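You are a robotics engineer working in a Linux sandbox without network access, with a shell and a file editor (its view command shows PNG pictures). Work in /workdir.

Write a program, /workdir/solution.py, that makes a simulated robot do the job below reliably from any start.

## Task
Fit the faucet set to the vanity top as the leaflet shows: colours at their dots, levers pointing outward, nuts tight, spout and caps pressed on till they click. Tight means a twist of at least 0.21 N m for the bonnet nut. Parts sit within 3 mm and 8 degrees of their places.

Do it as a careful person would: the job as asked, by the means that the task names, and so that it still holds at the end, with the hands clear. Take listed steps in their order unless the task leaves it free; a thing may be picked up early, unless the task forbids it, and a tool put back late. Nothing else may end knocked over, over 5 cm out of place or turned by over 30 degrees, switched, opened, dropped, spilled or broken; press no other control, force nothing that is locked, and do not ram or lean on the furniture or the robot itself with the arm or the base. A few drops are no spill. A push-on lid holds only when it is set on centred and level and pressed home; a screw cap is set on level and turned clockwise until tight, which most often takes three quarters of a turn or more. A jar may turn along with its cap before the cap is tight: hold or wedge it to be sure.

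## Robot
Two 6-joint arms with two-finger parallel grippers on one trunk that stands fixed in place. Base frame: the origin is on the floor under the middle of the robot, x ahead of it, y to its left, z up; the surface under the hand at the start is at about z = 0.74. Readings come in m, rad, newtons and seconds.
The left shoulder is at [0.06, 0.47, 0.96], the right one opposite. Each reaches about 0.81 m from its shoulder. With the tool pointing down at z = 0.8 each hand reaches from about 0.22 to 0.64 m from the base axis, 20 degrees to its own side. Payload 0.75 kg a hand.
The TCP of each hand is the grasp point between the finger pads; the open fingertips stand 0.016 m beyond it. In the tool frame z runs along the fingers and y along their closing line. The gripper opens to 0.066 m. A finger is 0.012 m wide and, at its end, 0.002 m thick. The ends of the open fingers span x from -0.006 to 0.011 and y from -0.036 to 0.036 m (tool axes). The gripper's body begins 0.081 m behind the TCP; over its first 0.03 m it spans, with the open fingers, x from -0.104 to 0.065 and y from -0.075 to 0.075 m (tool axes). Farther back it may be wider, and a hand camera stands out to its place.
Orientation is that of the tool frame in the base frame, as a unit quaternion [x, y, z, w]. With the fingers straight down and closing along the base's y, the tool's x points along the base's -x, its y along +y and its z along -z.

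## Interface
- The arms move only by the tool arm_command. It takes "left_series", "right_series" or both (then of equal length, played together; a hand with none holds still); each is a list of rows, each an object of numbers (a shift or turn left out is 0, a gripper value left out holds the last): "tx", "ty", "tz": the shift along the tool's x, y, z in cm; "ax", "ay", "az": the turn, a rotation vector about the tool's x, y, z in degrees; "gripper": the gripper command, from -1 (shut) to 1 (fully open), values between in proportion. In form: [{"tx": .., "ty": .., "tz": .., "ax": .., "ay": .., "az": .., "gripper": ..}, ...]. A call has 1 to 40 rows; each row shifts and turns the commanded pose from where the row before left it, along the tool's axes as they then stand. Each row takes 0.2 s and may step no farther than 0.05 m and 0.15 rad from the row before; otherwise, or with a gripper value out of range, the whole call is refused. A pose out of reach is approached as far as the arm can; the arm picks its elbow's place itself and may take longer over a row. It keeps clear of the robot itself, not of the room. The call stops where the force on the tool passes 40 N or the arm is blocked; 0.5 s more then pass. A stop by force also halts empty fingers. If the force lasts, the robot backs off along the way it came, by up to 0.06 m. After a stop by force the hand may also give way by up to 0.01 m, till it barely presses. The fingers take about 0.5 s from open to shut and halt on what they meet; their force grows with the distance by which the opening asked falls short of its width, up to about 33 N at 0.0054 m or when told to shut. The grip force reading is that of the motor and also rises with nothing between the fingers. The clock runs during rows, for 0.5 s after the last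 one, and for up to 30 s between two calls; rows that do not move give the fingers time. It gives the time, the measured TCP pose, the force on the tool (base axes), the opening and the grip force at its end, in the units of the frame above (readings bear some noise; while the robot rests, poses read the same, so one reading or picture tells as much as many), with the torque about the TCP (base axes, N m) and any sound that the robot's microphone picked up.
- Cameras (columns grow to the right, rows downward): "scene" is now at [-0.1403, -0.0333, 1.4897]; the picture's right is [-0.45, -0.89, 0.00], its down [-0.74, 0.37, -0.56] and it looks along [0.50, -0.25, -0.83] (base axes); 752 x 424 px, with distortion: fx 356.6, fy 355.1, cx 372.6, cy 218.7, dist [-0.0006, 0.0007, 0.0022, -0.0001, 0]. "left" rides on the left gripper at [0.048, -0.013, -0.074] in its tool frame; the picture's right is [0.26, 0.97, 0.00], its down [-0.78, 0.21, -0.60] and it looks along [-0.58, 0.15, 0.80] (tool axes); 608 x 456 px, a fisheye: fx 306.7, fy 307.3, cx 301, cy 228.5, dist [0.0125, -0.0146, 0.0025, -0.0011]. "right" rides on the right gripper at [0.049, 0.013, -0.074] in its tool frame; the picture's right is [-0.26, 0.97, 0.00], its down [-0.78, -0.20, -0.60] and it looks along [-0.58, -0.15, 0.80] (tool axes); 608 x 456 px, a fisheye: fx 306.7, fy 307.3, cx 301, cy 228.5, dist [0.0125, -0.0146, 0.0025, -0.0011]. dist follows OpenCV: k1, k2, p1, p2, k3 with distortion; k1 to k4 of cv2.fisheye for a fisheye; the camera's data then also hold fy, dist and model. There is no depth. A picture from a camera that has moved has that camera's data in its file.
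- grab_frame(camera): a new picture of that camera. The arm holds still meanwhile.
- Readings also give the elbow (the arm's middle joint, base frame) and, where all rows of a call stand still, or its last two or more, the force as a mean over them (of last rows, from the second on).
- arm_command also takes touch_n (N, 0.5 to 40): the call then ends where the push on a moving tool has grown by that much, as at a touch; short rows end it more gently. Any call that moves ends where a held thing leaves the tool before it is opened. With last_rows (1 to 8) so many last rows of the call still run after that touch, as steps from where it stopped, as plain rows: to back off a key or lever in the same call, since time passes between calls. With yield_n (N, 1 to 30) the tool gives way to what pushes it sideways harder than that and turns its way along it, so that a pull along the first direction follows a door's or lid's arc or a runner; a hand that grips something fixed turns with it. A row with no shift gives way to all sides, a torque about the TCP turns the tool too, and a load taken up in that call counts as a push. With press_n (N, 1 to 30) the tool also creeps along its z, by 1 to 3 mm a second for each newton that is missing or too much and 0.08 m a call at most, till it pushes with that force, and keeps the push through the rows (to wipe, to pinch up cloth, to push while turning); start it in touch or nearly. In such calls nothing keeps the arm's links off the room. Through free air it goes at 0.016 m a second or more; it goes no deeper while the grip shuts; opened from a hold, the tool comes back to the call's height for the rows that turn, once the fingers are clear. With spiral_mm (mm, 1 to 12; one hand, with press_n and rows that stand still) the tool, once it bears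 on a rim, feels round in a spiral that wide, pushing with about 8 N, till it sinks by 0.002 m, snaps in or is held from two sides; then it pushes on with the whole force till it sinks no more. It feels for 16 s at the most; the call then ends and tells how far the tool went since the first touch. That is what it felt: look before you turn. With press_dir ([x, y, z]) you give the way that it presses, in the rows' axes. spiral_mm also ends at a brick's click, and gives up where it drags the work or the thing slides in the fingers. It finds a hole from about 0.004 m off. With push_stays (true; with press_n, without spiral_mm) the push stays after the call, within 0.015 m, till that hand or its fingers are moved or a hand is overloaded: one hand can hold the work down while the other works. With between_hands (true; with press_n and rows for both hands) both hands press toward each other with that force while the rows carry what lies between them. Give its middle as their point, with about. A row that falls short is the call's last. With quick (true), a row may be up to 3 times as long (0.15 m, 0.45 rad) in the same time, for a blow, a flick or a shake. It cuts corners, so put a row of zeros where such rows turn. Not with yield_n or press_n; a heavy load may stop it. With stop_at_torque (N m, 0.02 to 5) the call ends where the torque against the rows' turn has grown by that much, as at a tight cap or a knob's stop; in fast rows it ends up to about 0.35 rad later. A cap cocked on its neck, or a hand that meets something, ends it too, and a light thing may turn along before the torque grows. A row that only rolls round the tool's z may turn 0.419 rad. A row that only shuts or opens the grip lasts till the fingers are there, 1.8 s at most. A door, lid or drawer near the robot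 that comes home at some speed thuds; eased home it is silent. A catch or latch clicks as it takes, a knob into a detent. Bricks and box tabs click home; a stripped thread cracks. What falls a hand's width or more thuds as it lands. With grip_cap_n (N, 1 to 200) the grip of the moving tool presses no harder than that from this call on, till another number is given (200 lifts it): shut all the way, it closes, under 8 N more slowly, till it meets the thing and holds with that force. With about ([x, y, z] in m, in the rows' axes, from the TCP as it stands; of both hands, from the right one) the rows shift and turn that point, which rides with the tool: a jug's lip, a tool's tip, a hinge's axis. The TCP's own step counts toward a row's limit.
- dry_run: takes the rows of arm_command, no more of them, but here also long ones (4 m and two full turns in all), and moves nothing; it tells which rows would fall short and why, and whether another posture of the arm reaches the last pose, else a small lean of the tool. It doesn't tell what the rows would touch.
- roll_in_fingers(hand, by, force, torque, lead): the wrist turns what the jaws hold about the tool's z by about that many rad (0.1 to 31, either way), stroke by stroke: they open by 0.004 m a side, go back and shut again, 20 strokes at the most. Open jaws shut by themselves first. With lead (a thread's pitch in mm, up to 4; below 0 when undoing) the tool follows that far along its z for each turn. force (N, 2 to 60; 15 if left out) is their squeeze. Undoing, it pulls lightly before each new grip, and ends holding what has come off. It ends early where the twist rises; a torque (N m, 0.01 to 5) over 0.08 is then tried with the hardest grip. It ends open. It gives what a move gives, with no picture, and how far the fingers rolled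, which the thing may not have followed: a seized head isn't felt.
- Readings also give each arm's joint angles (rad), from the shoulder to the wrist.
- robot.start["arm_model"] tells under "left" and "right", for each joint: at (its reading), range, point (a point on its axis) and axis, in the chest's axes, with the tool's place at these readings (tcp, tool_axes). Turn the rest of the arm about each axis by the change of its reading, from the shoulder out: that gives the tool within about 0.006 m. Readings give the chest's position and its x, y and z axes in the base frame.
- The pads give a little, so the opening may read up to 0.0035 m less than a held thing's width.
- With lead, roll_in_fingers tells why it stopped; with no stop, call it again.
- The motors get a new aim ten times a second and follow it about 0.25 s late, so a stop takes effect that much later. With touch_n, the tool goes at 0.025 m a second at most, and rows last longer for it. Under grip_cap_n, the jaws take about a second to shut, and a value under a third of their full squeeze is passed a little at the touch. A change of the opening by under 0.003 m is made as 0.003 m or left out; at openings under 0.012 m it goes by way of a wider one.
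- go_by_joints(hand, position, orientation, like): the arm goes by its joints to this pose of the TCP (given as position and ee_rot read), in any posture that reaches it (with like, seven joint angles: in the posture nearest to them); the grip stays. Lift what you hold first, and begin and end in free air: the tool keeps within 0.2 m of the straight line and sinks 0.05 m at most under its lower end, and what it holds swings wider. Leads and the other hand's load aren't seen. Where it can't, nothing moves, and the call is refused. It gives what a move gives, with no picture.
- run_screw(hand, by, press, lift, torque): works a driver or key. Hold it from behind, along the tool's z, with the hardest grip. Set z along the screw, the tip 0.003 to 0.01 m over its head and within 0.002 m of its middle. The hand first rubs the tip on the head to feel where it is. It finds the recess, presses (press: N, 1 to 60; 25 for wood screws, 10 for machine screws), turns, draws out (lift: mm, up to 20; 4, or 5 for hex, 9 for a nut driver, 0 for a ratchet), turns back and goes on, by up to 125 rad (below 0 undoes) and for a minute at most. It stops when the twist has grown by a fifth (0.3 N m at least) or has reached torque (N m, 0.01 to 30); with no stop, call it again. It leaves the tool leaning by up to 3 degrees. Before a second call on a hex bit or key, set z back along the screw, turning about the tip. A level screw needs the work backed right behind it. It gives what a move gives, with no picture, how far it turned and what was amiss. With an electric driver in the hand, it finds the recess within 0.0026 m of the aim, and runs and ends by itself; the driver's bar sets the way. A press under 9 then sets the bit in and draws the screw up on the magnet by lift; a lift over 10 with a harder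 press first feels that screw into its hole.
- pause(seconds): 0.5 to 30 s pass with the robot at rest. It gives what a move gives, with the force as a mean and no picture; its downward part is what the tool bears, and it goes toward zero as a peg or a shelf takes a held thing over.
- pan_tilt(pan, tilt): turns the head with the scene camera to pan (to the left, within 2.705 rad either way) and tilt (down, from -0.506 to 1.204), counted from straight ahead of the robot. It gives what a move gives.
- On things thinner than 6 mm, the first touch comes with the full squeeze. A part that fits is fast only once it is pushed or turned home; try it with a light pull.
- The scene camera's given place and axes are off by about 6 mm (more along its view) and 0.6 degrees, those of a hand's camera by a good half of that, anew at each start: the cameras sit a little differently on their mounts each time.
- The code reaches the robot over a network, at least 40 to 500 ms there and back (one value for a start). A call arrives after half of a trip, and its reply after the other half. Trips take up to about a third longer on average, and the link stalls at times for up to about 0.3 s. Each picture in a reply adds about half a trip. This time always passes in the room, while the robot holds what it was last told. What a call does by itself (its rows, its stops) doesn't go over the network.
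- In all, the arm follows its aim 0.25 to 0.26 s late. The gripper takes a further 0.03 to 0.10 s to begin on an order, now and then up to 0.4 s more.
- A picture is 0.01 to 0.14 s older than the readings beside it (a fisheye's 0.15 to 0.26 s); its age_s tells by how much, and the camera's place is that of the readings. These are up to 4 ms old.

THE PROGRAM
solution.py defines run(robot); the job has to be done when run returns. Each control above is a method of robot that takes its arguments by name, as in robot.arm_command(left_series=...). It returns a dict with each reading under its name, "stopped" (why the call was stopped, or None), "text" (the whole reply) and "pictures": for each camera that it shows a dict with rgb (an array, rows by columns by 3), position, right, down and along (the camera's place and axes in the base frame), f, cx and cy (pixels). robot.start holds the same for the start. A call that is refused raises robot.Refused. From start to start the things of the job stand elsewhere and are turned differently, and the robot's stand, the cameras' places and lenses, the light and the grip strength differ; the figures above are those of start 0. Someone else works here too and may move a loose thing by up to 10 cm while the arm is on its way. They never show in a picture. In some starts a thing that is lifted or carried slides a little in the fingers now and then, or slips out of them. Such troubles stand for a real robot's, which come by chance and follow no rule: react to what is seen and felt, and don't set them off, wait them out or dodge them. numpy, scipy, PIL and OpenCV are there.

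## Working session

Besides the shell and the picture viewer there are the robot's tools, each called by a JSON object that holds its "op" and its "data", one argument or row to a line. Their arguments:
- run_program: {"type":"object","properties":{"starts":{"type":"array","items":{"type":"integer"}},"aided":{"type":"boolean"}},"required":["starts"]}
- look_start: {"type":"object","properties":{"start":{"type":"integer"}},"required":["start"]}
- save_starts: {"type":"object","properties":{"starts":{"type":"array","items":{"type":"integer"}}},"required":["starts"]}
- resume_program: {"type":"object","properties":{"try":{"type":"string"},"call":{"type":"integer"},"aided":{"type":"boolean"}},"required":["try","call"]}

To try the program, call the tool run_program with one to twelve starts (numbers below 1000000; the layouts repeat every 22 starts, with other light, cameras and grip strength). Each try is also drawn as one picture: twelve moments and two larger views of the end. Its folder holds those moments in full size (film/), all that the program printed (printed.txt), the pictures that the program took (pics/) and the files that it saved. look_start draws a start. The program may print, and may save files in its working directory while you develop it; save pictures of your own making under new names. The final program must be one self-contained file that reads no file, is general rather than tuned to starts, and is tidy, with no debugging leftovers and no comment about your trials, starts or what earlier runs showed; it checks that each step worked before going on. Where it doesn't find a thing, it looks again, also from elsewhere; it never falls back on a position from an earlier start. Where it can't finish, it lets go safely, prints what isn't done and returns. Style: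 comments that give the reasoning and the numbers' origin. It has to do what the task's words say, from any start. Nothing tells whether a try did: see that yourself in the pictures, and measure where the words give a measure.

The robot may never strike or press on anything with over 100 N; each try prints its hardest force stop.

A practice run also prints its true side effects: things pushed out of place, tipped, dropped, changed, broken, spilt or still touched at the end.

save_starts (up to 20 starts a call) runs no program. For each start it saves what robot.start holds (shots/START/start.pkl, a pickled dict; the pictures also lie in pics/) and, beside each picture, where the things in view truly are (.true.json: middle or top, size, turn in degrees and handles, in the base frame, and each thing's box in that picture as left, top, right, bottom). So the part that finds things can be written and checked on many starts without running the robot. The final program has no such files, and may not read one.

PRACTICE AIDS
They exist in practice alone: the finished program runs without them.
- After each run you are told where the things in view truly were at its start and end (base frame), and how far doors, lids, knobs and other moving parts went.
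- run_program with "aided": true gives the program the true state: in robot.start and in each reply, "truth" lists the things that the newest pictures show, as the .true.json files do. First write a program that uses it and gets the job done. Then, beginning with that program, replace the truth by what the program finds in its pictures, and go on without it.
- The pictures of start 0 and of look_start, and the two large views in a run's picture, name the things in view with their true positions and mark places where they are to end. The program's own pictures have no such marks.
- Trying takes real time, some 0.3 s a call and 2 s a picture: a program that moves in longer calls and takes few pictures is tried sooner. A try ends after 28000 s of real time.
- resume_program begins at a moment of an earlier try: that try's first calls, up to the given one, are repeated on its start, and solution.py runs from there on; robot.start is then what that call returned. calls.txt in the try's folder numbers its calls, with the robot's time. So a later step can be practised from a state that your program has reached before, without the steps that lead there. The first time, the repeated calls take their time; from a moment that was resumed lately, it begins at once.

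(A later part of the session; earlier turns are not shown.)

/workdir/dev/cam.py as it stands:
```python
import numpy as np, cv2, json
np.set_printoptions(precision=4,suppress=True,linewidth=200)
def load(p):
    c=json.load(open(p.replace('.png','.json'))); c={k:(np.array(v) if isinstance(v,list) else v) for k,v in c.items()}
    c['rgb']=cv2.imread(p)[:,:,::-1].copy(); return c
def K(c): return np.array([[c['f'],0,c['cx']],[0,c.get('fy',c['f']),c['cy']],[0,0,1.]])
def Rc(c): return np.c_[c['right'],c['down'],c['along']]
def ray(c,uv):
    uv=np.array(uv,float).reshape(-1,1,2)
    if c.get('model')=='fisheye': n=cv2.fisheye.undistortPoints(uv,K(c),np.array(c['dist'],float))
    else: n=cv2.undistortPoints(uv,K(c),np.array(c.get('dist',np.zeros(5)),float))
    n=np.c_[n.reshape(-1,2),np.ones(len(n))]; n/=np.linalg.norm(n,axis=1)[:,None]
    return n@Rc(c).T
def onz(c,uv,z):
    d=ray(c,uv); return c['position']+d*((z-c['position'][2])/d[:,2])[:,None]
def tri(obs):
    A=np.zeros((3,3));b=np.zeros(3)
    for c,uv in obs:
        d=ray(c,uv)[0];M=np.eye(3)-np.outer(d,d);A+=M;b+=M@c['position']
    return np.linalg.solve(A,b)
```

```bash
cd /workdir; cut -c1-600 runs/004_start0/printed.txt | head -70 | grep -v '^left_'; ls runs/004_start0 runs/004_start0/pics runs/004_start0/film | tr '\n' ' '; head -5 runs/004_start0/calls.txt | cut -c1-300
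```

```text
/workdir/runs/004_start0 ['Refused', 'start']
go [ 0.45 -0.2   1.02] err [-0.6  0.6 -8. ] [-0.2072  1.5077 -0.1509] [10.6, 9.2, 1.8] None 1.5
clock: 1.5
right_position: [0.4494, -0.1994, 1.012]
right_ee_rot: [0.001, 0.988, -0.002, 0.152]
right_force: [10.6, 9.2, 1.8]
right_ft_torque: [-0.03, 0.21, -0.05]
right_gripper_width: 0.066
right_grip_force: 0.0
right_joint angles: [0.689, 0.239, 0.0, 1.449, -0.208, 1.225, 0.74]
right_elbow: [0.1589, -0.3881, 1.2369]
right joints allow a turn about the tool's z of: [2.269, -3.665]
chest position: [-0.0001, 0.0001, 0.96]
chest axes: [[1.0, 0.0, 0.0], [0.0, 1.0, 0.0], [0.0, 0.0, 1.0]]
head pan, tilt: [-0.463, 0.974] ['stopped', 'text', 'clock', 'left_position', 'left_ee_rot', 'left_force', 'left_ft_torque', 'left_gripper_width', 'left_grip_force', 'left_joint angles', 'left_elbow', 'right_position', 'right_ee_rot', 'right_force', 'right_ft_torque', 'right_gripper_width', 'right_grip_force', 'right_joint angles', 'right_elbow', "right joints allow a turn about the tool's z of", 'chest position', 'chest axes', 'head pan, tilt', 'truth', 'pictures'] []
taken ['stopped', 'text', 'taken', 'truth', 'pictures'] ['right']
go [ 0.645 -0.14   1.01 ] err [-12.7  -1.5  -2.5] [0.1496 1.5357 0.2874] [-7.6, -4.9, -1.7] None 3.9
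go [ 0.645 -0.235  1.01 ] err [ -7.2  -4.2 -12.3] [-0.0404  2.1174 -0.2531] [19.1, 9.3, 1.3] None 5.8
go [ 0.645 -0.33   1.01 ] err [ -9.2  -2.7 -13.4] [ 0.1438  2.5896 -0.0749] [16.9, 5.5, 1.3] None 7.5
go [ 0.645 -0.425  1.01 ] err [ -9.1  -5.2 -14.8] [ 0.6156  2.5896 -0.0463] [18.3, 1.0, 0.8] None 9.3
go [ 0.6  -0.14  0.95] err [-13.1  -2.6  -0.4] [0.3682 1.2832 0.3564] [-12.1, -10.0, -2.3] None 12.1
go [ 0.6   -0.235  0.95 ] err [ -9.2  -4.5 -13. ] [-0.3336  2.2597 -0.4655] [14.8, 8.4, -1.6] None 13.8
go [ 0.6  -0.33  0.95] err [-11.4  -4.8 -12. ] [ 0.0689  2.2597 -0.2185] [13.5, 5.2, -1.8] None 15.5
go [ 0.6   -0.425  0.95 ] err [-13.4  -2.8 -13.4] [ 0.5404  2.3696 -0.19  ] [13.9, 1.8, -1.0] None 17.2
go [ 0.57  -0.14   0.905] err [-15.3  -4.8   2.1] [0.3681 1.1736 0.3563] [-9.6, -8.1, 1.0] None 20.0
go [ 0.57  -0.235  0.905] err [-12.6  -5.8 -10.1] [-0.259   2.1174 -0.322 ] [11.4, 7.0, -2.5] None 21.7
go [ 0.57  -0.33   0.905] err [-12.   -5.3  -8.5] [ 0.0689  2.2274 -0.2187] [11.1, 5.5, -2.9] None 23.6
go [ 0.57  -0.425  0.905] err [-14.1  -3.8  -9.7] [ 0.506   2.3696 -0.0807] [12.7, 1.8, -3.8] None 25.3
go [ 0.45 -0.29  1.  ] err [-11.8  -5.6   2. ] [0.5729 0.5729 0.3438] [-9.1, -4.2, -2.9] None 27.6
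go [ 0.44 -0.19  0.93] err [-15.3  -6.2   2.1] [0.     1.1459 0.2292] [-8.9, -7.3, -1.0] None 29.5
go [ 0.44 -0.29  0.93] err [-11.6  -4.9  -3.6] [-0.1146  1.8333 -0.2292] [10.8, 5.1, -0.1] None 31.2
go [ 0.44 -0.39  0.93] err [-11.4  -1.9  -1.9] [ 0.3437  1.8333 -0.1146] [12.4, 1.4, -1.2] None 32.9
{'stopped': None, 'text': 'right hand would fall short: row 1, 2, 3 (row 1: the arm is stretched; short by 0.196 m and 0.0 rad; no clear posture reaches the last pose from here)', 'right hand would fall short': 'row 1, 2, 3 (row 1: the arm is stretched; short by 0.196 m and 0.0 rad; no clear posture reaches the last pose from here)', 'truth': [{'name': 'red-banded cartridge', 'centre': [0.458, -0.014, 0.782], 'size': [0.021, 0.021, 0.073], 'yaw': -122.0, 'tilt': 0, 'foot_top_z': [0.746, 0.819]}, {'name': 'handle bell', 'centre': [0.362, 0.064, 0.763], 'size': [0.051, 0.051, 0.046], 'yaw': -74.
runs/004_start0: calls.txt film film.png pics printed.txt solution.py  runs/004_start0/film: 00_0s.png 01_6s.png 02_6s.png 03_12s.png 04_12s.png 05_17s.png 06_17s.png 07_24s.png 08_24s.png 09_30s.png 10_30s.png 11_34s.png  runs/004_start0/pics: 000_left.json 000_left.png 000_right.json 000_right.png 000_scene.json 000_scene.png 002_right.json 002_right.png 004_right.json 004_right.png 007_right.json 007_right.png 009_right.json 009_right.png 011_right.json 011_right.png 014_right.json 014_right.png 016_right.json 016_right.png 018_right.json 018_right.png 021_right.json 021_right.png 023_right.json 023_right.png 025_right.json 025_right.png 028_right.json 028_right.png 030_right.json 030_right.png 032_right.json 032_right.png 035_right.json 035_right.png 037_right.json 037_right.png 039_right.json 039_right.png 1 1.5 s arm_command
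2 1.8 s grab_frame
3 3.9 s arm_command
4 4.2 s grab_frame
5 5.8 s arm_command
```

```bash
cd /workdir; cat > dev/mont.py <<'E'
#!/usr/bin/env python3
import sys,cv2,numpy as np,argparse,os
ap=argparse.ArgumentParser();ap.add_argument('f',nargs='+');ap.add_argument('-c',type=int,default=2);ap.add_argument('-s',type=float,default=1);ap.add_argument('-r',action='store_true');ap.add_argument('-b');ap.add_argument('-o',default='/workdir/pics/m1.png')
a=ap.parse_args();ims=[]
for f in a.f:
    im=cv2.imread(f)
    if a.b: x0,y0,x1,y1=map(int,a.b.split(','));im=im[y0:y1,x0:x1]
    if a.r: im=im[::-1,::-1]
    im=cv2.resize(im,None,fx=a.s,fy=a.s,interpolation=cv2.INTER_CUBIC if a.s>1 else cv2.INTER_AREA)
    cv2.putText(im,os.path.basename(f)[:-4],(2,12),0,0.45,(0,255,0),1)
    ims.append(im)
h=max(i.shape[0] for i in ims);w=max(i.shape[1] for i in ims)
ims=[cv2.copyMakeBorder(i,0,h-i.shape[0],0,w-i.shape[1],0) for i in ims]
while len(ims)%a.c: ims.append(ims[0]*0)
cv2.imwrite(a.o,np.vstack([np.hstack(ims[i:i+a.c]) for i in range(0,len(ims),a.c)]))
E
chmod +x dev/mont.py; cd runs/004_start0/pics; ../../../dev/mont.py -r 002_right.png 007_right.png 009_right.png 016_right.png
```

```text
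(no output)
```

View /workdir/pics/m1.png

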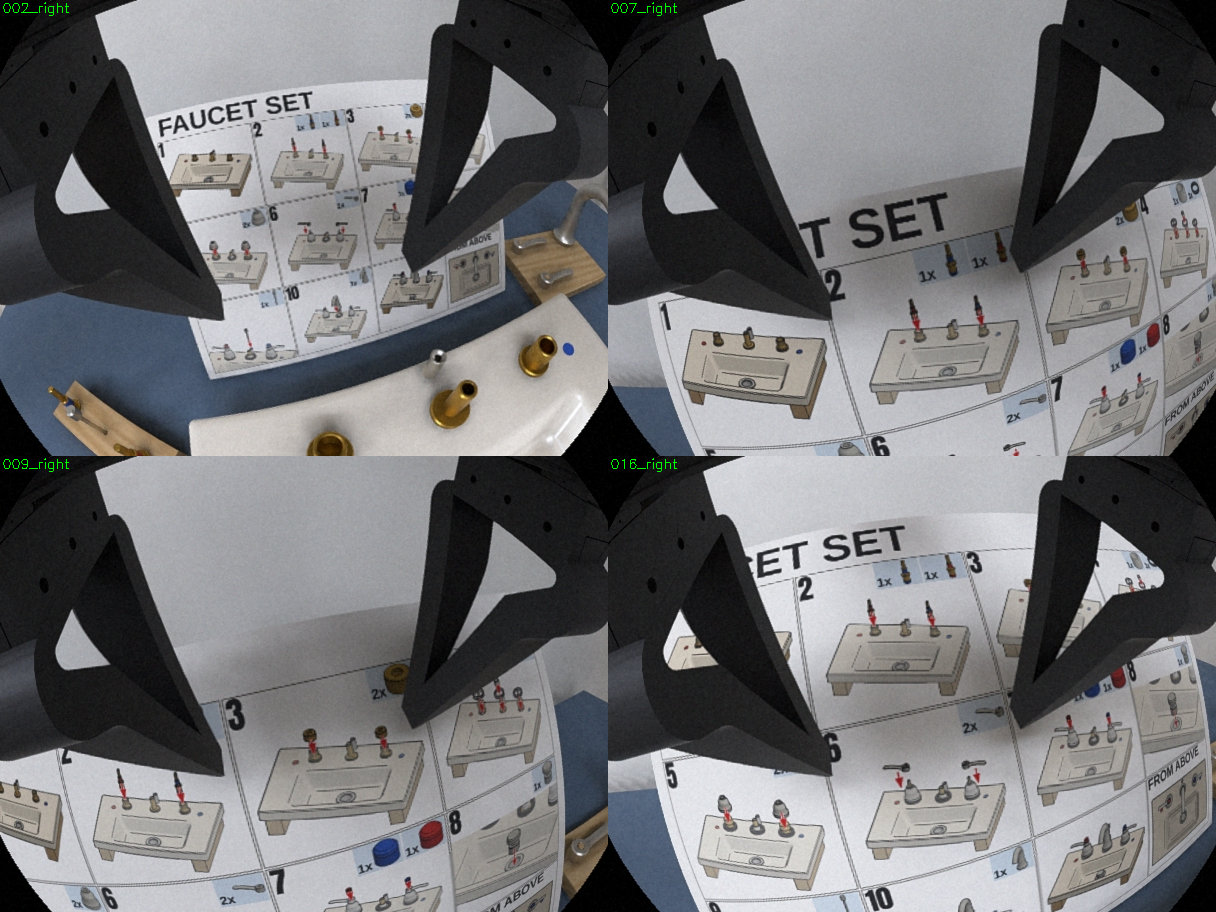

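```bash
cd /workdir; cat >> dev/cam.py <<'E'
def proj(c,P):
    P=np.asarray(P,float);sh=P.shape[:-1];q=((P.reshape(-1,3)-c['position'])@Rc(c))
    if c.get('model')=='fisheye':
        r=np.hypot(q[:,0],q[:,1]);t=np.arctan2(r,q[:,2]);k=c['dist'];td=t*(1+k[0]*t**2+k[1]*t**4+k[2]*t**6+k[3]*t**8)
        s=td/np.maximum(r,1e-12);uv=np.c_[c['f']*q[:,0]*s+c['cx'],c['fy']*q[:,1]*s+c['cy']]
    else: uv=cv2.projectPoints(q,np.zeros(3),np.zeros(3),K(c),np.array(c['dist'],float))[0]
    return uv.reshape(*sh,2)
def rect(c,o,u,v,w,h,mm):
    X,Y=np.meshgrid(np.arange(w)*mm/1000,np.arange(h)*mm/1000)
    P=np.array(o)+X[...,None]*np.array(u)+Y[...,None]*np.array(v)
    uv=proj(c,P).astype(np.float32);return cv2.remap(c['rgb'],uv[...,0],uv[...,1],cv2.INTER_CUBIC)
E
python3 -c "
import sys;sys.path.insert(0,'dev')
from cam import *
v=np.array([-0.57,0,-0.82]);u=np.array([0,-1,0.]);o=np.array([0.755,-0.088,0.995])
out=[]
for n,a,b in (('011',0.21,0.02),('018',0.19,0.10),('025',0.0,0.19),('030',0.19,0.19)):
    c=load(f'runs/004_start0/pics/{n}_right.png')
    out.append(cv2.convertScaleAbs(rect(c,o+a*u+b*v,u,v,760,480,0.3)[:,:,::-1],alpha=1.3))
cv2.imwrite('pics/m1.png',np.vstack([np.hstack(out[:2]),np.hstack(out[2:])]))
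"
```

```text
(no output)
```

View /workdir/pics/m1.png

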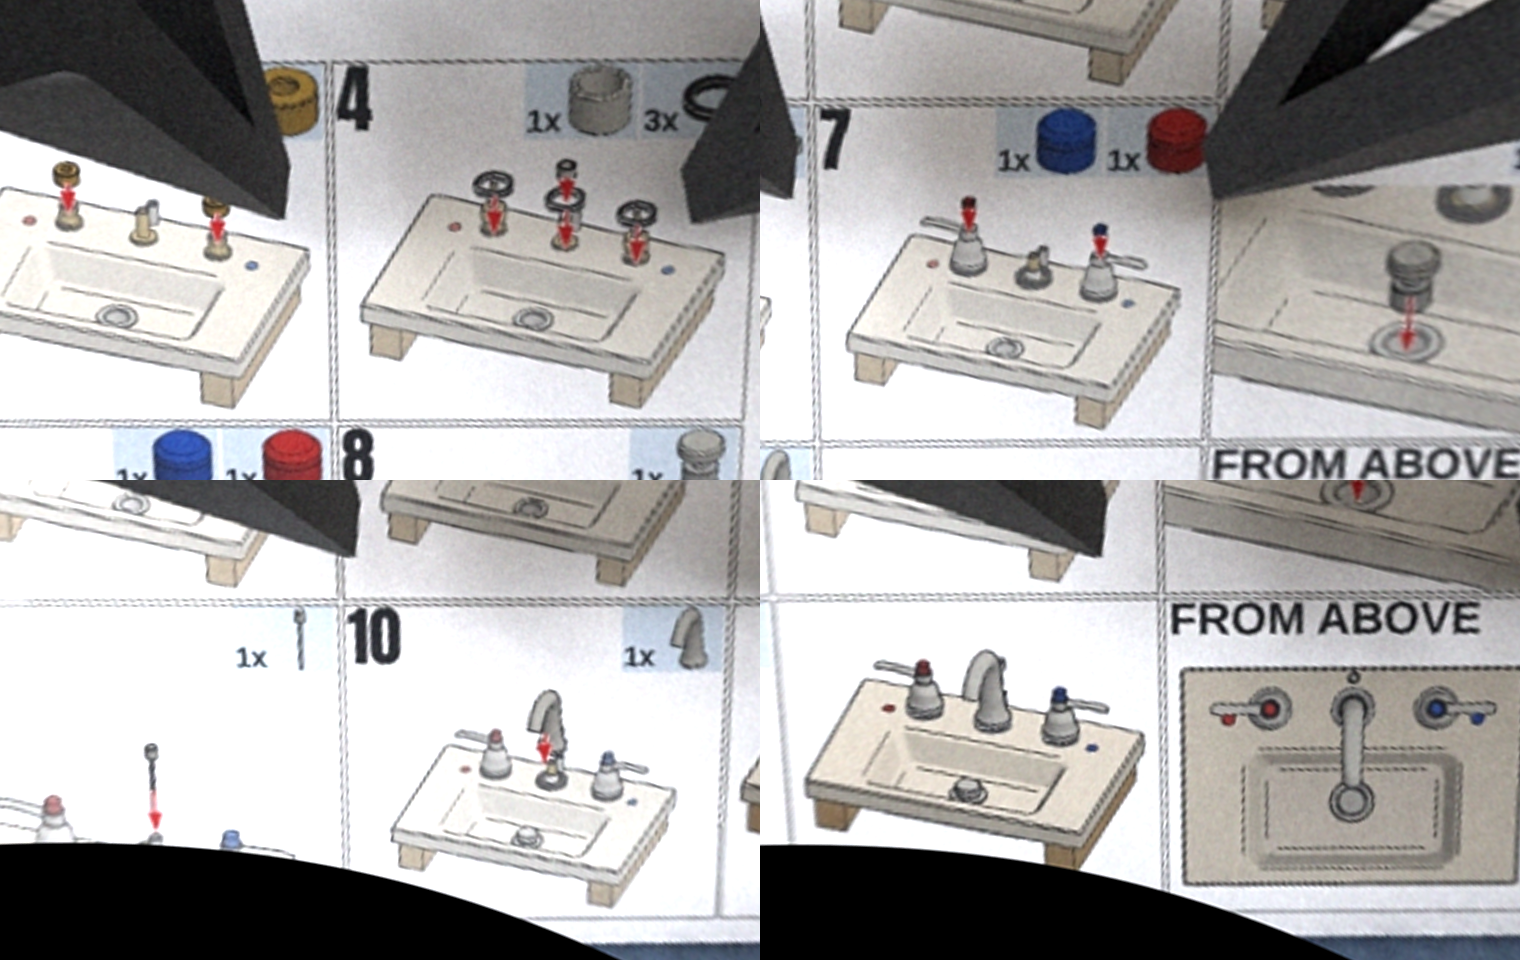

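```bash
cd /workdir/runs/004_start0/pics; ../../../dev/mont.py -r -s 1.2 032_right.png 035_right.png 037_right.png 039_right.png
```

```text
(no output)
```

View /workdir/pics/m1.png

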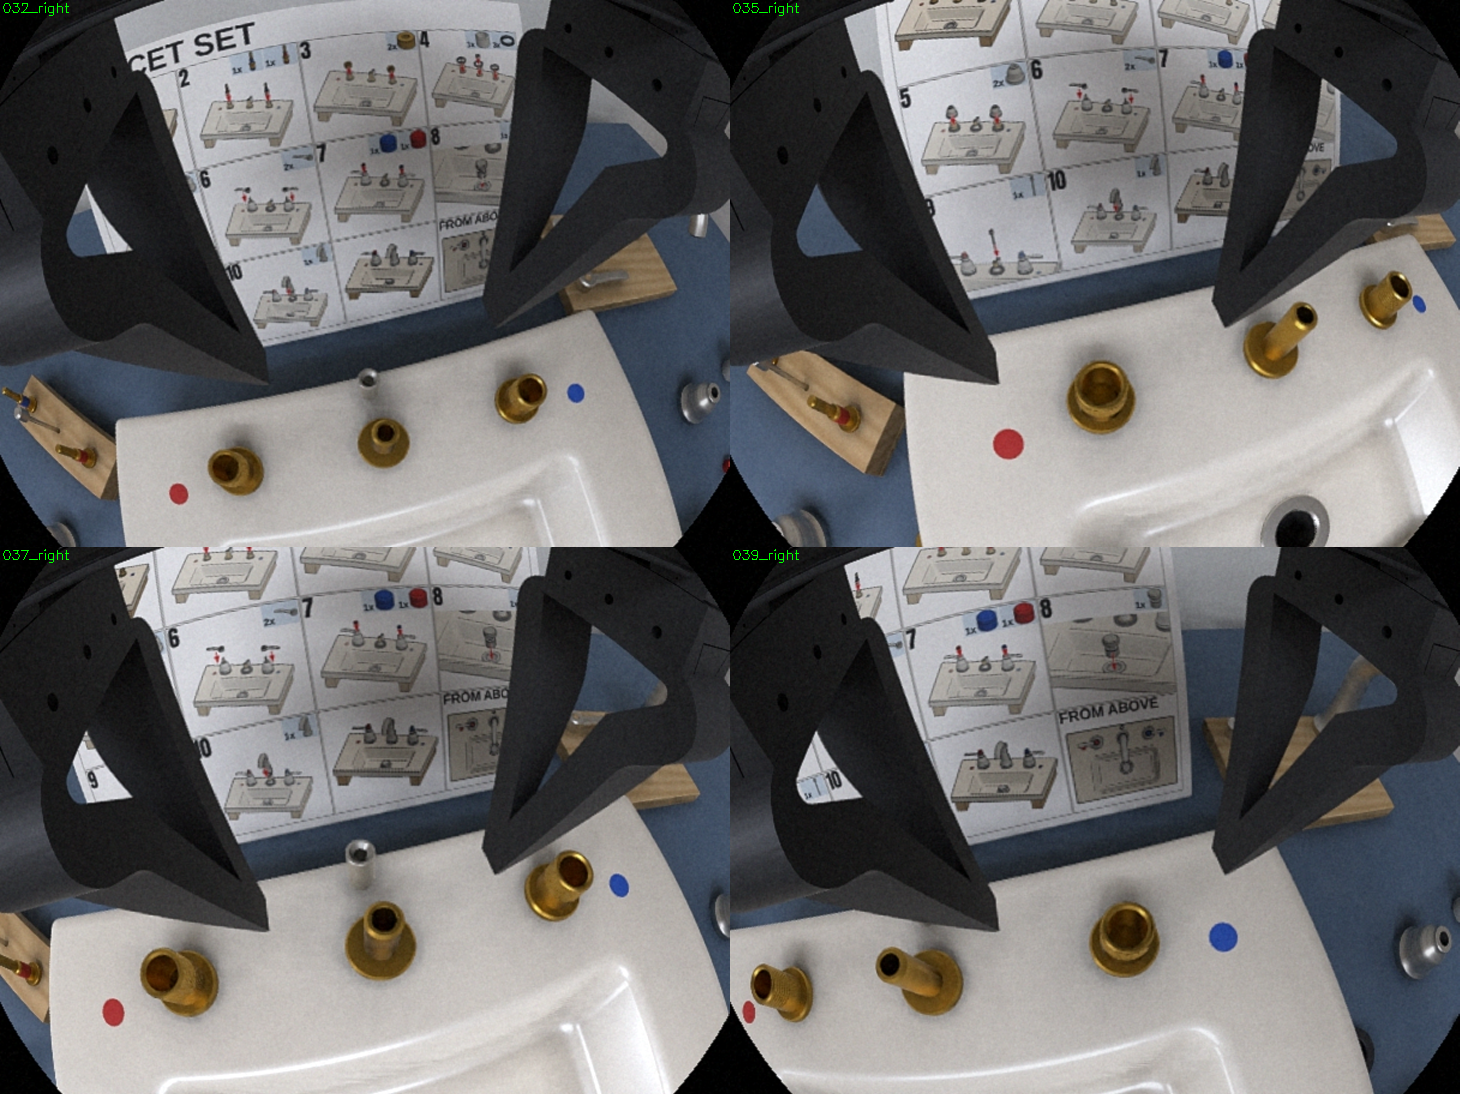

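View /workdir/runs/004_start0/film.png

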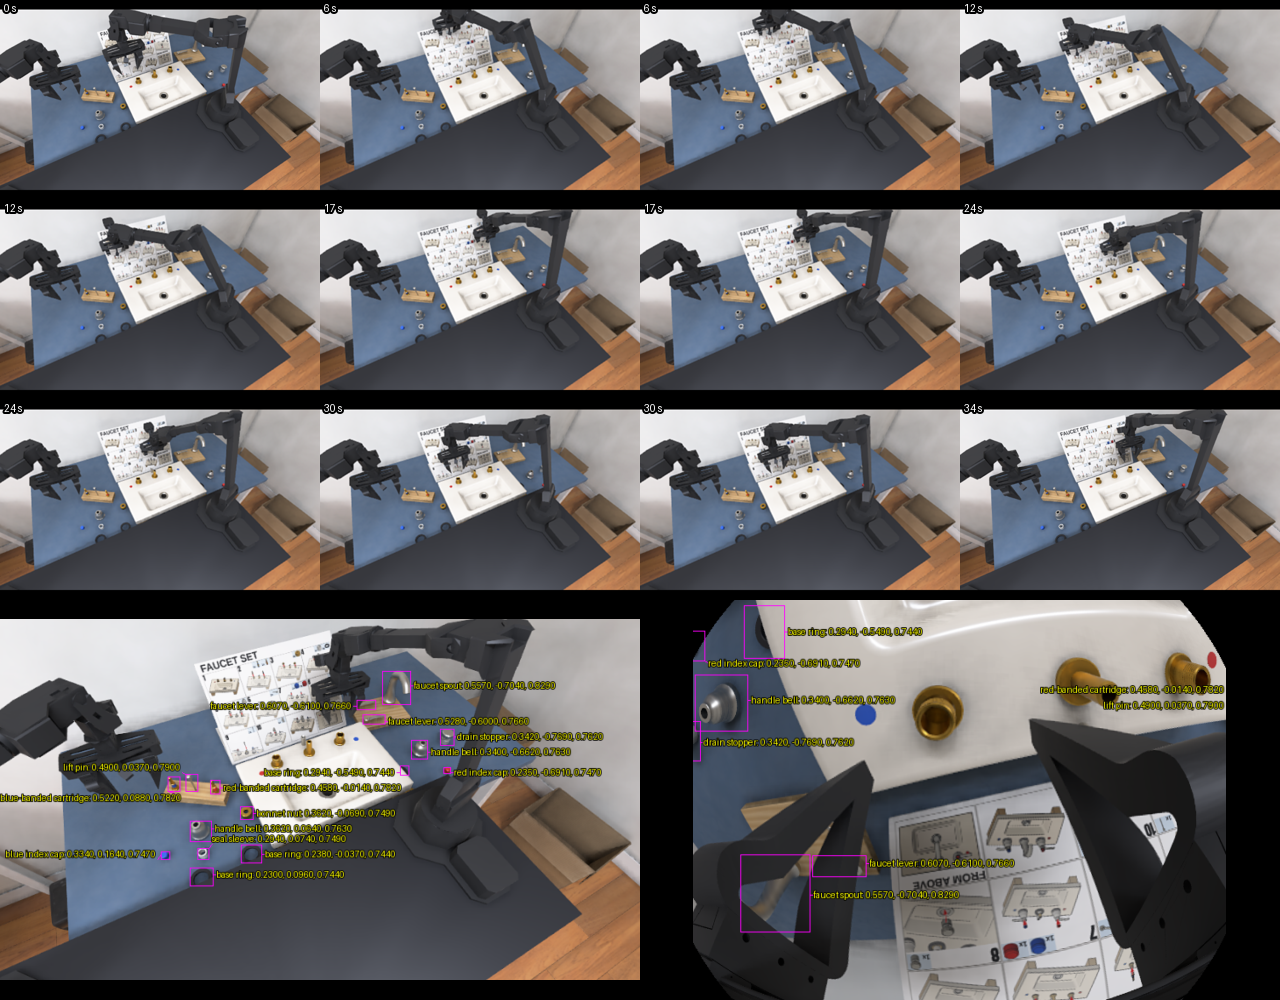

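```bash
cd /workdir; cat > dev/base.py <<'E'
import numpy as np, os, time, pickle
from scipy.spatial.transform import Rotation as Rot
np.set_printoptions(precision=2,suppress=True,linewidth=200)
DOWN=np.diag([-1.,1,-1])
def rz(d): return Rot.from_euler('z',d,degrees=True).as_matrix()
def ry(d): return Rot.from_euler('y',d,degrees=True).as_matrix()
def rx(d): return Rot.from_euler('x',d,degrees=True).as_matrix()
LOG=[]
def save(): pickle.dump(LOG,open('log.pkl','wb'));print('saved')
class Arm:
    def __init__(s,robot,side):
        s.r=robot;s.side=side;s.take(robot.start);s.cp=s.p.copy();s.cR=s.R.copy()
        LOG.append(dict(kind='start',side=side,rep={k:v for k,v in robot.start.items() if k!='pictures'}))
    def take(s,rep):
        s.rep=rep;s.p=np.array(rep[s.side+'_position']);s.R=Rot.from_quat(rep[s.side+'_ee_rot']).as_matrix()
    def go(s,p,R,step=0.04,tail=0,grip=None,**kw):
        p=np.array(p,float)
        rv=Rot.from_matrix(s.cR.T@R).as_rotvec()
        n=int(max(1,np.ceil(np.linalg.norm(p-s.cp)/step),np.ceil(np.linalg.norm(rv)/0.14)))
        rows=[];d=(p-s.cp)/n;c=s.cR
        for i in range(n):
            t=c.T@d*100;a=np.degrees(rv/n)
            rows.append(dict(tx=t[0],ty=t[1],tz=t[2],ax=a[0],ay=a[1],az=a[2]));c=c@Rot.from_rotvec(rv/n).as_matrix()
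        rows=[{k:float(v) for k,v in r.items()} for r in rows]+[{'tx':0.}]*tail
        if grip is not None: rows[0]['gripper']=grip
        s.take(s.r.arm_command(**{s.side+'_series':rows},**kw));s.cp=p;s.cR=R
        LOG.append(dict(kind='go',side=s.side,p=p,R=R,rows=rows,rep=s.rep))
        print('go',p*1000,'err',(s.p-p)*1000,Rot.from_matrix(s.R@R.T).as_rotvec(degrees=True),s.rep[s.side+'_force'],s.rep['stopped'],s.rep['clock'])
    def pic(s,tag=''):
        r=s.r.grab_frame(camera=s.side);LOG.append(dict(kind='pic',side=s.side,tag=tag,pic=r['pictures'][s.side],rep=s.rep,truth=r.get('truth')))
        return r['pictures'][s.side]
E
cat > solution.py <<'E'
import sys;sys.path.insert(0,'/workdir/dev')
from base import *
def run(robot):
    t=time.time()
    a=Arm(robot,'right')
    R=a.cR;p0=a.cp.copy()
    for k in range(3):
        a.go(p0+[0.1,-0.15,-0.05],R);a.go(p0,R)
    p=p0+[0.1,-0.15,-0.05]
    a.go(p,R)
    for k in range(3): a.go(p,R)
    a.go(p,R,tail=10)
    for ax in range(3):
        print('axis',ax)
        for k in [2,4,6,8,10,12,14,12,10,8,6,4,2,0,-2,-4,-6,0]:
            a.go(p+np.eye(3)[ax]*k/1000,R)
    save();print(time.time()-t)
E
```

```text
(no output)
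```

{"op": "run_program", "data": {
  "starts": [0]
}}

```text
start 0: the program ran to its end; ended at 70 s after 65 calls; force stops 0; side effects: none; picture: runs/005_start0/film.png
truly, at the start (base frame, m): red-banded cartridge middle [0.458, -0.014, 0.782], turned -122.0 degrees; handle bell middle [0.362, 0.064, 0.763], turned -74.0 degrees; faucet lever middle [0.528, -0.6, 0.766], turned -97.0 degrees; blue-banded cartridge middle [0.522, 0.088, 0.782], turned -122.0 degrees; handle bell middle [0.34, -0.662, 0.763], turned -75.0 degrees; faucet lever middle [0.607, -0.61, 0.766], turned -97.0 degrees; base ring middle [0.238, -0.037, 0.744], turned -73.0 degrees; base ring middle [0.294, -0.549, 0.744], turned -91.0 degrees; base ring middle [0.23, 0.096, 0.744], turned -101.0 degrees; seal sleeve middle [0.294, 0.074, 0.749], turned -76.0 degrees; lift pin middle [0.49, 0.037, 0.79], turned -122.0 degrees; drain stopper middle [0.342, -0.769, 0.762], turned -77.0 degrees; bonnet nut middle [0.362, -0.069, 0.749], turned -70.0 degrees; red index cap middle [0.235, -0.691, 0.747], turned -88.0 degrees; blue index cap middle [0.334, 0.164, 0.747], turned -57.0 degrees; faucet spout middle [0.557, -0.704, 0.829], turned -97.0 degrees
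truly, at the end (base frame, m): red-banded cartridge middle [0.458, -0.014, 0.782], turned -122.0 degrees; handle bell middle [0.362, 0.064, 0.763], turned -74.0 degrees; faucet lever middle [0.528, -0.6, 0.766], turned -97.0 degrees; blue-banded cartridge middle [0.522, 0.088, 0.782], turned -122.0 degrees; handle bell middle [0.34, -0.662, 0.763], turned -75.0 degrees; faucet lever middle [0.607, -0.61, 0.766], turned -97.0 degrees; base ring middle [0.238, -0.037, 0.744], turned -73.0 degrees; base ring middle [0.294, -0.549, 0.744], turned -91.0 degrees; base ring middle [0.23, 0.096, 0.744], turned -101.0 degrees; seal sleeve middle [0.294, 0.074, 0.749], turned -76.0 degrees; lift pin middle [0.49, 0.037, 0.79], turned -122.0 degrees; drain stopper middle [0.342, -0.769, 0.762], turned -77.0 degrees; bonnet nut middle [0.362, -0.069, 0.749], turned -70.0 degrees; red index cap middle [0.235, -0.691, 0.747], turned -88.0 degrees; blue index cap middle [0.334, 0.164, 0.747], turned -57.0 degrees; faucet spout middle [0.557, -0.704, 0.829], turned -97.0 degrees
12] [1.8, 1.1, 1.3] None 45.1
go [ 426.6 -277.4  989.6] err [ 0.3  1.8 -0.2] [ 0.34  0.23 -0.  ] [5.7, 2.9, 3.1] None 46.0
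go [ 426.6 -279.4  989.6] err [-0.3  2.3 -1.5] [ 0.23  0.46 -0.  ] [6.9, 4.5, 3.3] None 47.0
go [ 426.6 -281.4  989.6] err [ 0.5  1.8 -2. ] [ 0.23  0.46 -0.12] [8.3, 3.6, 2.1] None 48.1
go [ 426.6 -283.4  989.6] err [ 0.6  1.6 -3.1] [ 0.11  0.69 -0.12] [8.4, 5.9, 2.6] None 49.0
go [ 426.6 -285.4  989.6] err [ 0.3  1.6 -4.8] [ 0.11  0.8  -0.12] [10.6, 5.1, 1.9] None 49.9
go [ 426.6 -287.4  989.6] err [ 0.4  2.1 -5.3] [-0.    0.92 -0.12] [11.8, 5.5, 0.6] None 50.9
go [ 426.6 -289.4  989.6] err [ 0.1  2.3 -5.9] [-0.    1.03 -0.01] [11.8, 6.6, 1.1] None 51.8
go [ 426.6 -283.4  989.6] err [-1.1 -1.7 -5.8] [-0.    1.03 -0.12] [3.1, 1.5, -1.4] None 52.8
axis 2
go [ 426.6 -283.4  991.6] err [-0.1 -1.4 -5.4] [ 0.11  0.92 -0.12] [-0.7, -0.5, -4.4] None 53.7
go [ 426.6 -283.4  993.6] err [-0.5 -1.4 -6.9] [-0.    0.92 -0.12] [-0.4, -0.8, -5.2] None 54.8
go [ 426.6 -283.4  995.6] err [-0.7 -1.4 -7.2] [-0.    1.03 -0.12] [-0.2, -0.5, -5.6] None 55.7
go [ 426.6 -283.4  997.6] err [ 0.  -0.9 -7.1] [-0.    0.92 -0.12] [-1.3, -1.2, -5.2] None 56.7
go [ 426.6 -283.4  999.6] err [-0.8 -1.2 -8.4] [-0.    1.15 -0.12] [0.3, 0.2, -5.7] None 57.7
go [ 426.6 -283.4 1001.6] err [-0.3 -0.4 -7.9] [-0.    1.03 -0.12] [-0.4, -1.2, -5.6] None 58.6
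go [ 426.6 -283.4 1003.6] err [-0.3 -0.4 -7.6] [-0.    1.03 -0.12] [-0.1, -0.8, -5.2] None 59.6
go [ 426.6 -283.4 1001.6] err [-0.1 -0.3 -5.1] [-0.    0.92 -0.12] [5.4, 3.3, -0.3] None 60.5
go [ 426.6 -283.4  999.6] err [ 0.5  0.  -3.9] [ 0.11  0.8  -0.12] [9.7, 4.5, 2.1] None 61.5
go [ 426.6 -283.4  997.6] err [ 0.5 -0.1 -3. ] [ 0.23  0.8  -0.12] [9.7, 5.1, 2.7] None 62.4
go [ 426.6 -283.4  995.6] err [ 0.6  0.2 -2.2] [ 0.23  0.69 -0.12] [9.0, 4.0, 4.0] None 63.4
go [ 426.6 -283.4  993.6] err [ 0.8  0.1 -1.6] [ 0.23  0.57 -0.12] [7.9, 3.0, 2.9] None 64.3
go [ 426.6 -283.4  991.6] err [ 0.9  0.2 -0.7] [ 0.23  0.46 -0.12] [6.4, 2.9, 2.8] None 65.3
go [ 426.6 -283.4  989.6] err [ 0.3 -0.2 -0.7] [ 0.23  0.46 -0.12] [7.1, 3.5, 3.2] None 66.2
go [ 426.6 -283.4  987.6] err [ 0.1 -0.1 -0.7] [ 0.23  0.46 -0.12] [6.8, 3.0, 2.6] None 67.2
go [ 426.6 -283.4  985.6] err [0.5 0.1 0.4] [ 0.34  0.23 -0.12] [5.5, 1.7, 3.8] None 68.1
go [ 426.6 -283.4  983.6] err [1.1 0.2 1.3] [ 0.46  0.11 -0.12] [4.3, 2.0, 4.2] None 69.1
go [ 426.6 -283.4  989.6] err [-0.4 -0.5 -4.7] [ 0.23  0.57 -0.12] [-5.0, -1.9, -3.9] None 70.0
saved
31.12192463874817
```

```bash
cd /workdir; cat runs/005*/printed.txt
```

```text
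go [ 426.6 -283.4  989.6] err [ 0.4 -1.  -0.1] [ 0.34  0.23 -0.35] [3.9, 2.1, 3.3] None 1.7
go [ 326.6 -133.4 1039.6] err [-2.1  0.1  0.8] [0.23 0.   0.23] [-7.0, -9.0, -4.0] None 3.5
go [ 426.6 -283.4  989.6] err [ 1.4 -1.   1.3] [ 0.46 -0.   -0.46] [3.2, 1.5, 3.7] None 5.2
go [ 326.6 -133.4 1039.6] err [-1.6  0.4  0.8] [0.12 0.   0.23] [-7.3, -9.3, -5.2] None 7.0
go [ 426.6 -283.4  989.6] err [-0.8  0.6  0.7] [ 0.34  0.23 -0.35] [4.7, 1.9, 3.6] None 8.7
go [ 326.6 -133.4 1039.6] err [-1.8 -0.2  1.5] [ 0.34 -0.11  0.23] [-6.7, -7.9, -5.2] None 10.5
go [ 426.6 -283.4  989.6] err [0.8 2.1 1. ] [ 0.34  0.11 -0.35] [4.5, 1.6, 3.1] None 12.2
go [ 426.6 -283.4  989.6] err [0.7 2.1 0.8] [ 0.34  0.11 -0.23] [3.5, 1.5, 3.7] None 13.2
go [ 426.6 -283.4  989.6] err [0.7 2.1 0.6] [ 0.34  0.23 -0.23] [3.6, 2.7, 2.4] None 14.1
go [ 426.6 -283.4  989.6] err [0.6 2.  0.5] [ 0.34  0.23 -0.23] [2.9, 1.9, 2.8] None 15.1
go [ 426.6 -283.4  989.6] err [0.5 2.2 0.1] [ 0.34  0.23 -0.23] [2.9, 2.1, 1.7] None 18.0
axis 0
go [ 428.6 -283.4  989.6] err [-1.5  2.2  0. ] [ 0.34  0.23 -0.12] [-1.2, 0.2, 1.0] None 19.0
go [ 430.6 -283.4  989.6] err [-3.2  1.3  0. ] [ 0.34  0.23 -0.12] [-9.5, -3.5, -2.7] None 19.9
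go [ 432.6 -283.4  989.6] err [-2.5  1.   0. ] [ 0.46  0.11 -0.12] [-9.1, -5.0, -3.4] None 20.9
go [ 434.6 -283.4  989.6] err [-2.6  1.5 -0.1] [ 0.46  0.12 -0.  ] [-8.7, -5.3, -2.6] None 21.8
go [ 436.6 -283.4  989.6] err [-3.1  1.   0.3] [ 0.46  0.11 -0.12] [-9.3, -5.1, -4.0] None 23.1
go [ 438.6 -283.4  989.6] err [-2.8  1.5  1.3] [ 0.46  0.12 -0.  ] [-9.4, -5.0, -3.7] None 24.0
go [ 440.6 -283.4  989.6] err [-3.4  1.5  1.1] [ 0.46  0.12 -0.  ] [-9.9, -4.5, -3.0] None 24.9
go [ 438.6 -283.4  989.6] err [-1.3  1.5  1.2] [ 0.46  0.12 -0.  ] [-3.7, -1.5, 0.5] None 25.9
go [ 436.6 -283.4  989.6] err [0.2 1.4 0.6] [ 0.46  0.12 -0.  ] [4.8, 1.7, 3.3] None 26.9
go [ 434.6 -283.4  989.6] err [ 0.1  1.  -2.4] [ 0.34  0.57 -0.12] [7.2, 3.7, 3.4] None 27.8
go [ 432.6 -283.4  989.6] err [ 0.4  0.4 -5.5] [-0.    0.8  -0.12] [10.9, 5.0, 1.9] None 28.7
go [ 430.6 -283.4  989.6] err [ 0.8  0.1 -6. ] [-0.    1.03 -0.12] [12.3, 5.3, 1.0] None 29.7
go [ 428.6 -283.4  989.6] err [ 1.5 -0.5 -6.7] [-0.    1.03 -0.12] [13.9, 5.5, 2.3] None 30.6
go [ 426.6 -283.4  989.6] err [ 1.8 -0.1 -6.8] [-0.    1.03 -0.12] [12.6, 5.4, 2.0] None 31.6
go [ 424.6 -283.4  989.6] err [ 1.2  0.6 -6.9] [-0.    1.03 -0.12] [12.0, 5.8, 1.2] None 32.5
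go [ 422.6 -283.4  989.6] err [ 1.3 -0.3 -6.5] [-0.    1.03 -0.12] [11.9, 5.0, 0.8] None 33.5
go [ 420.6 -283.4  989.6] err [ 2.   0.1 -5.6] [-0.    1.03 -0.12] [11.4, 6.4, 1.5] None 34.4
go [ 426.6 -283.4  989.6] err [-2.8  0.5 -4.3] [ 0.23  0.69 -0.12] [-4.5, -2.2, -3.6] None 35.4
axis 1
go [ 426.6 -281.4  989.6] err [-1.5 -0.8 -2.1] [ 0.23  0.46 -0.12] [-5.3, -3.6, -3.8] None 36.4
go [ 426.6 -279.4  989.6] err [-2.1 -1.4 -1.7] [ 0.23  0.46 -0.12] [-5.7, -4.0, -2.6] None 37.3
go [ 426.6 -277.4  989.6] err [-2.2 -1.4 -1.1] [ 0.34  0.23 -0.  ] [-8.4, -4.4, -3.3] None 38.3
go [ 426.6 -275.4  989.6] err [-1.5 -1.9 -0.3] [ 0.46  0.12 -0.  ] [-10.1, -4.8, -2.9] None 39.2
go [ 426.6 -273.4  989.6] err [-1.5 -1.5 -0.3] [ 0.46  0.12 -0.  ] [-9.9, -4.3, -2.8] None 40.2
go [ 426.6 -271.4  989.6] err [-1.3 -1.3  0.8] [ 0.46  0.11 -0.12] [-9.6, -6.4, -3.2] None 41.1
go [ 426.6 -269.4  989.6] err [-1.7 -2.1 -0.1] [ 0.34  0.23 -0.12] [-8.6, -5.3, -2.6] None 42.1
go [ 426.6 -271.4  989.6] err [-1.6 -0.1  0. ] [ 0.34  0.23 -0.12] [-4.0, -2.2, -1.8] None 43.0
go [ 426.6 -273.4  989.6] err [-1.6  1.9  0.1] [ 0.34  0.23 -0.12] [-0.8, -0.4, 0.6] None 44.2
go [ 426.6 -275.4  989.6] err [-0.7  2.4  0.1] [ 0.34  0.23 -0.12] [1.8, 1.1, 1.3] None 45.1
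go [ 426.6 -277.4  989.6] err [ 0.3  1.8 -0.2] [ 0.34  0.23 -0.  ] [5.7, 2.9, 3.1] None 46.0
go [ 426.6 -279.4  989.6] err [-0.3  2.3 -1.5] [ 0.23  0.46 -0.  ] [6.9, 4.5, 3.3] None 47.0
go [ 426.6 -281.4  989.6] err [ 0.5  1.8 -2. ] [ 0.23  0.46 -0.12] [8.3, 3.6, 2.1] None 48.1
go [ 426.6 -283.4  989.6] err [ 0.6  1.6 -3.1] [ 0.11  0.69 -0.12] [8.4, 5.9, 2.6] None 49.0
go [ 426.6 -285.4  989.6] err [ 0.3  1.6 -4.8] [ 0.11  0.8  -0.12] [10.6, 5.1, 1.9] None 49.9
go [ 426.6 -287.4  989.6] err [ 0.4  2.1 -5.3] [-0.    0.92 -0.12] [11.8, 5.5, 0.6] None 50.9
go [ 426.6 -289.4  989.6] err [ 0.1  2.3 -5.9] [-0.    1.03 -0.01] [11.8, 6.6, 1.1] None 51.8
go [ 426.6 -283.4  989.6] err [-1.1 -1.7 -5.8] [-0.    1.03 -0.12] [3.1, 1.5, -1.4] None 52.8
axis 2
go [ 426.6 -283.4  991.6] err [-0.1 -1.4 -5.4] [ 0.11  0.92 -0.12] [-0.7, -0.5, -4.4] None 53.7
go [ 426.6 -283.4  993.6] err [-0.5 -1.4 -6.9] [-0.    0.92 -0.12] [-0.4, -0.8, -5.2] None 54.8
go [ 426.6 -283.4  995.6] err [-0.7 -1.4 -7.2] [-0.    1.03 -0.12] [-0.2, -0.5, -5.6] None 55.7
go [ 426.6 -283.4  997.6] err [ 0.  -0.9 -7.1] [-0.    0.92 -0.12] [-1.3, -1.2, -5.2] None 56.7
go [ 426.6 -283.4  999.6] err [-0.8 -1.2 -8.4] [-0.    1.15 -0.12] [0.3, 0.2, -5.7] None 57.7
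go [ 426.6 -283.4 1001.6] err [-0.3 -0.4 -7.9] [-0.    1.03 -0.12] [-0.4, -1.2, -5.6] None 58.6
go [ 426.6 -283.4 1003.6] err [-0.3 -0.4 -7.6] [-0.    1.03 -0.12] [-0.1, -0.8, -5.2] None 59.6
go [ 426.6 -283.4 1001.6] err [-0.1 -0.3 -5.1] [-0.    0.92 -0.12] [5.4, 3.3, -0.3] None 60.5
go [ 426.6 -283.4  999.6] err [ 0.5  0.  -3.9] [ 0.11  0.8  -0.12] [9.7, 4.5, 2.1] None 61.5
go [ 426.6 -283.4  997.6] err [ 0.5 -0.1 -3. ] [ 0.23  0.8  -0.12] [9.7, 5.1, 2.7] None 62.4
go [ 426.6 -283.4  995.6] err [ 0.6  0.2 -2.2] [ 0.23  0.69 -0.12] [9.0, 4.0, 4.0] None 63.4
go [ 426.6 -283.4  993.6] err [ 0.8  0.1 -1.6] [ 0.23  0.57 -0.12] [7.9, 3.0, 2.9] None 64.3
go [ 426.6 -283.4  991.6] err [ 0.9  0.2 -0.7] [ 0.23  0.46 -0.12] [6.4, 2.9, 2.8] None 65.3
go [ 426.6 -283.4  989.6] err [ 0.3 -0.2 -0.7] [ 0.23  0.46 -0.12] [7.1, 3.5, 3.2] None 66.2
go [ 426.6 -283.4  987.6] err [ 0.1 -0.1 -0.7] [ 0.23  0.46 -0.12] [6.8, 3.0, 2.6] None 67.2
go [ 426.6 -283.4  985.6] err [0.5 0.1 0.4] [ 0.34  0.23 -0.12] [5.5, 1.7, 3.8] None 68.1
go [ 426.6 -283.4  983.6] err [1.1 0.2 1.3] [ 0.46  0.11 -0.12] [4.3, 2.0, 4.2] None 69.1
go [ 426.6 -283.4  989.6] err [-0.4 -0.5 -4.7] [ 0.23  0.57 -0.12] [-5.0, -1.9, -3.9] None 70.0
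saved
31.12192463874817
```

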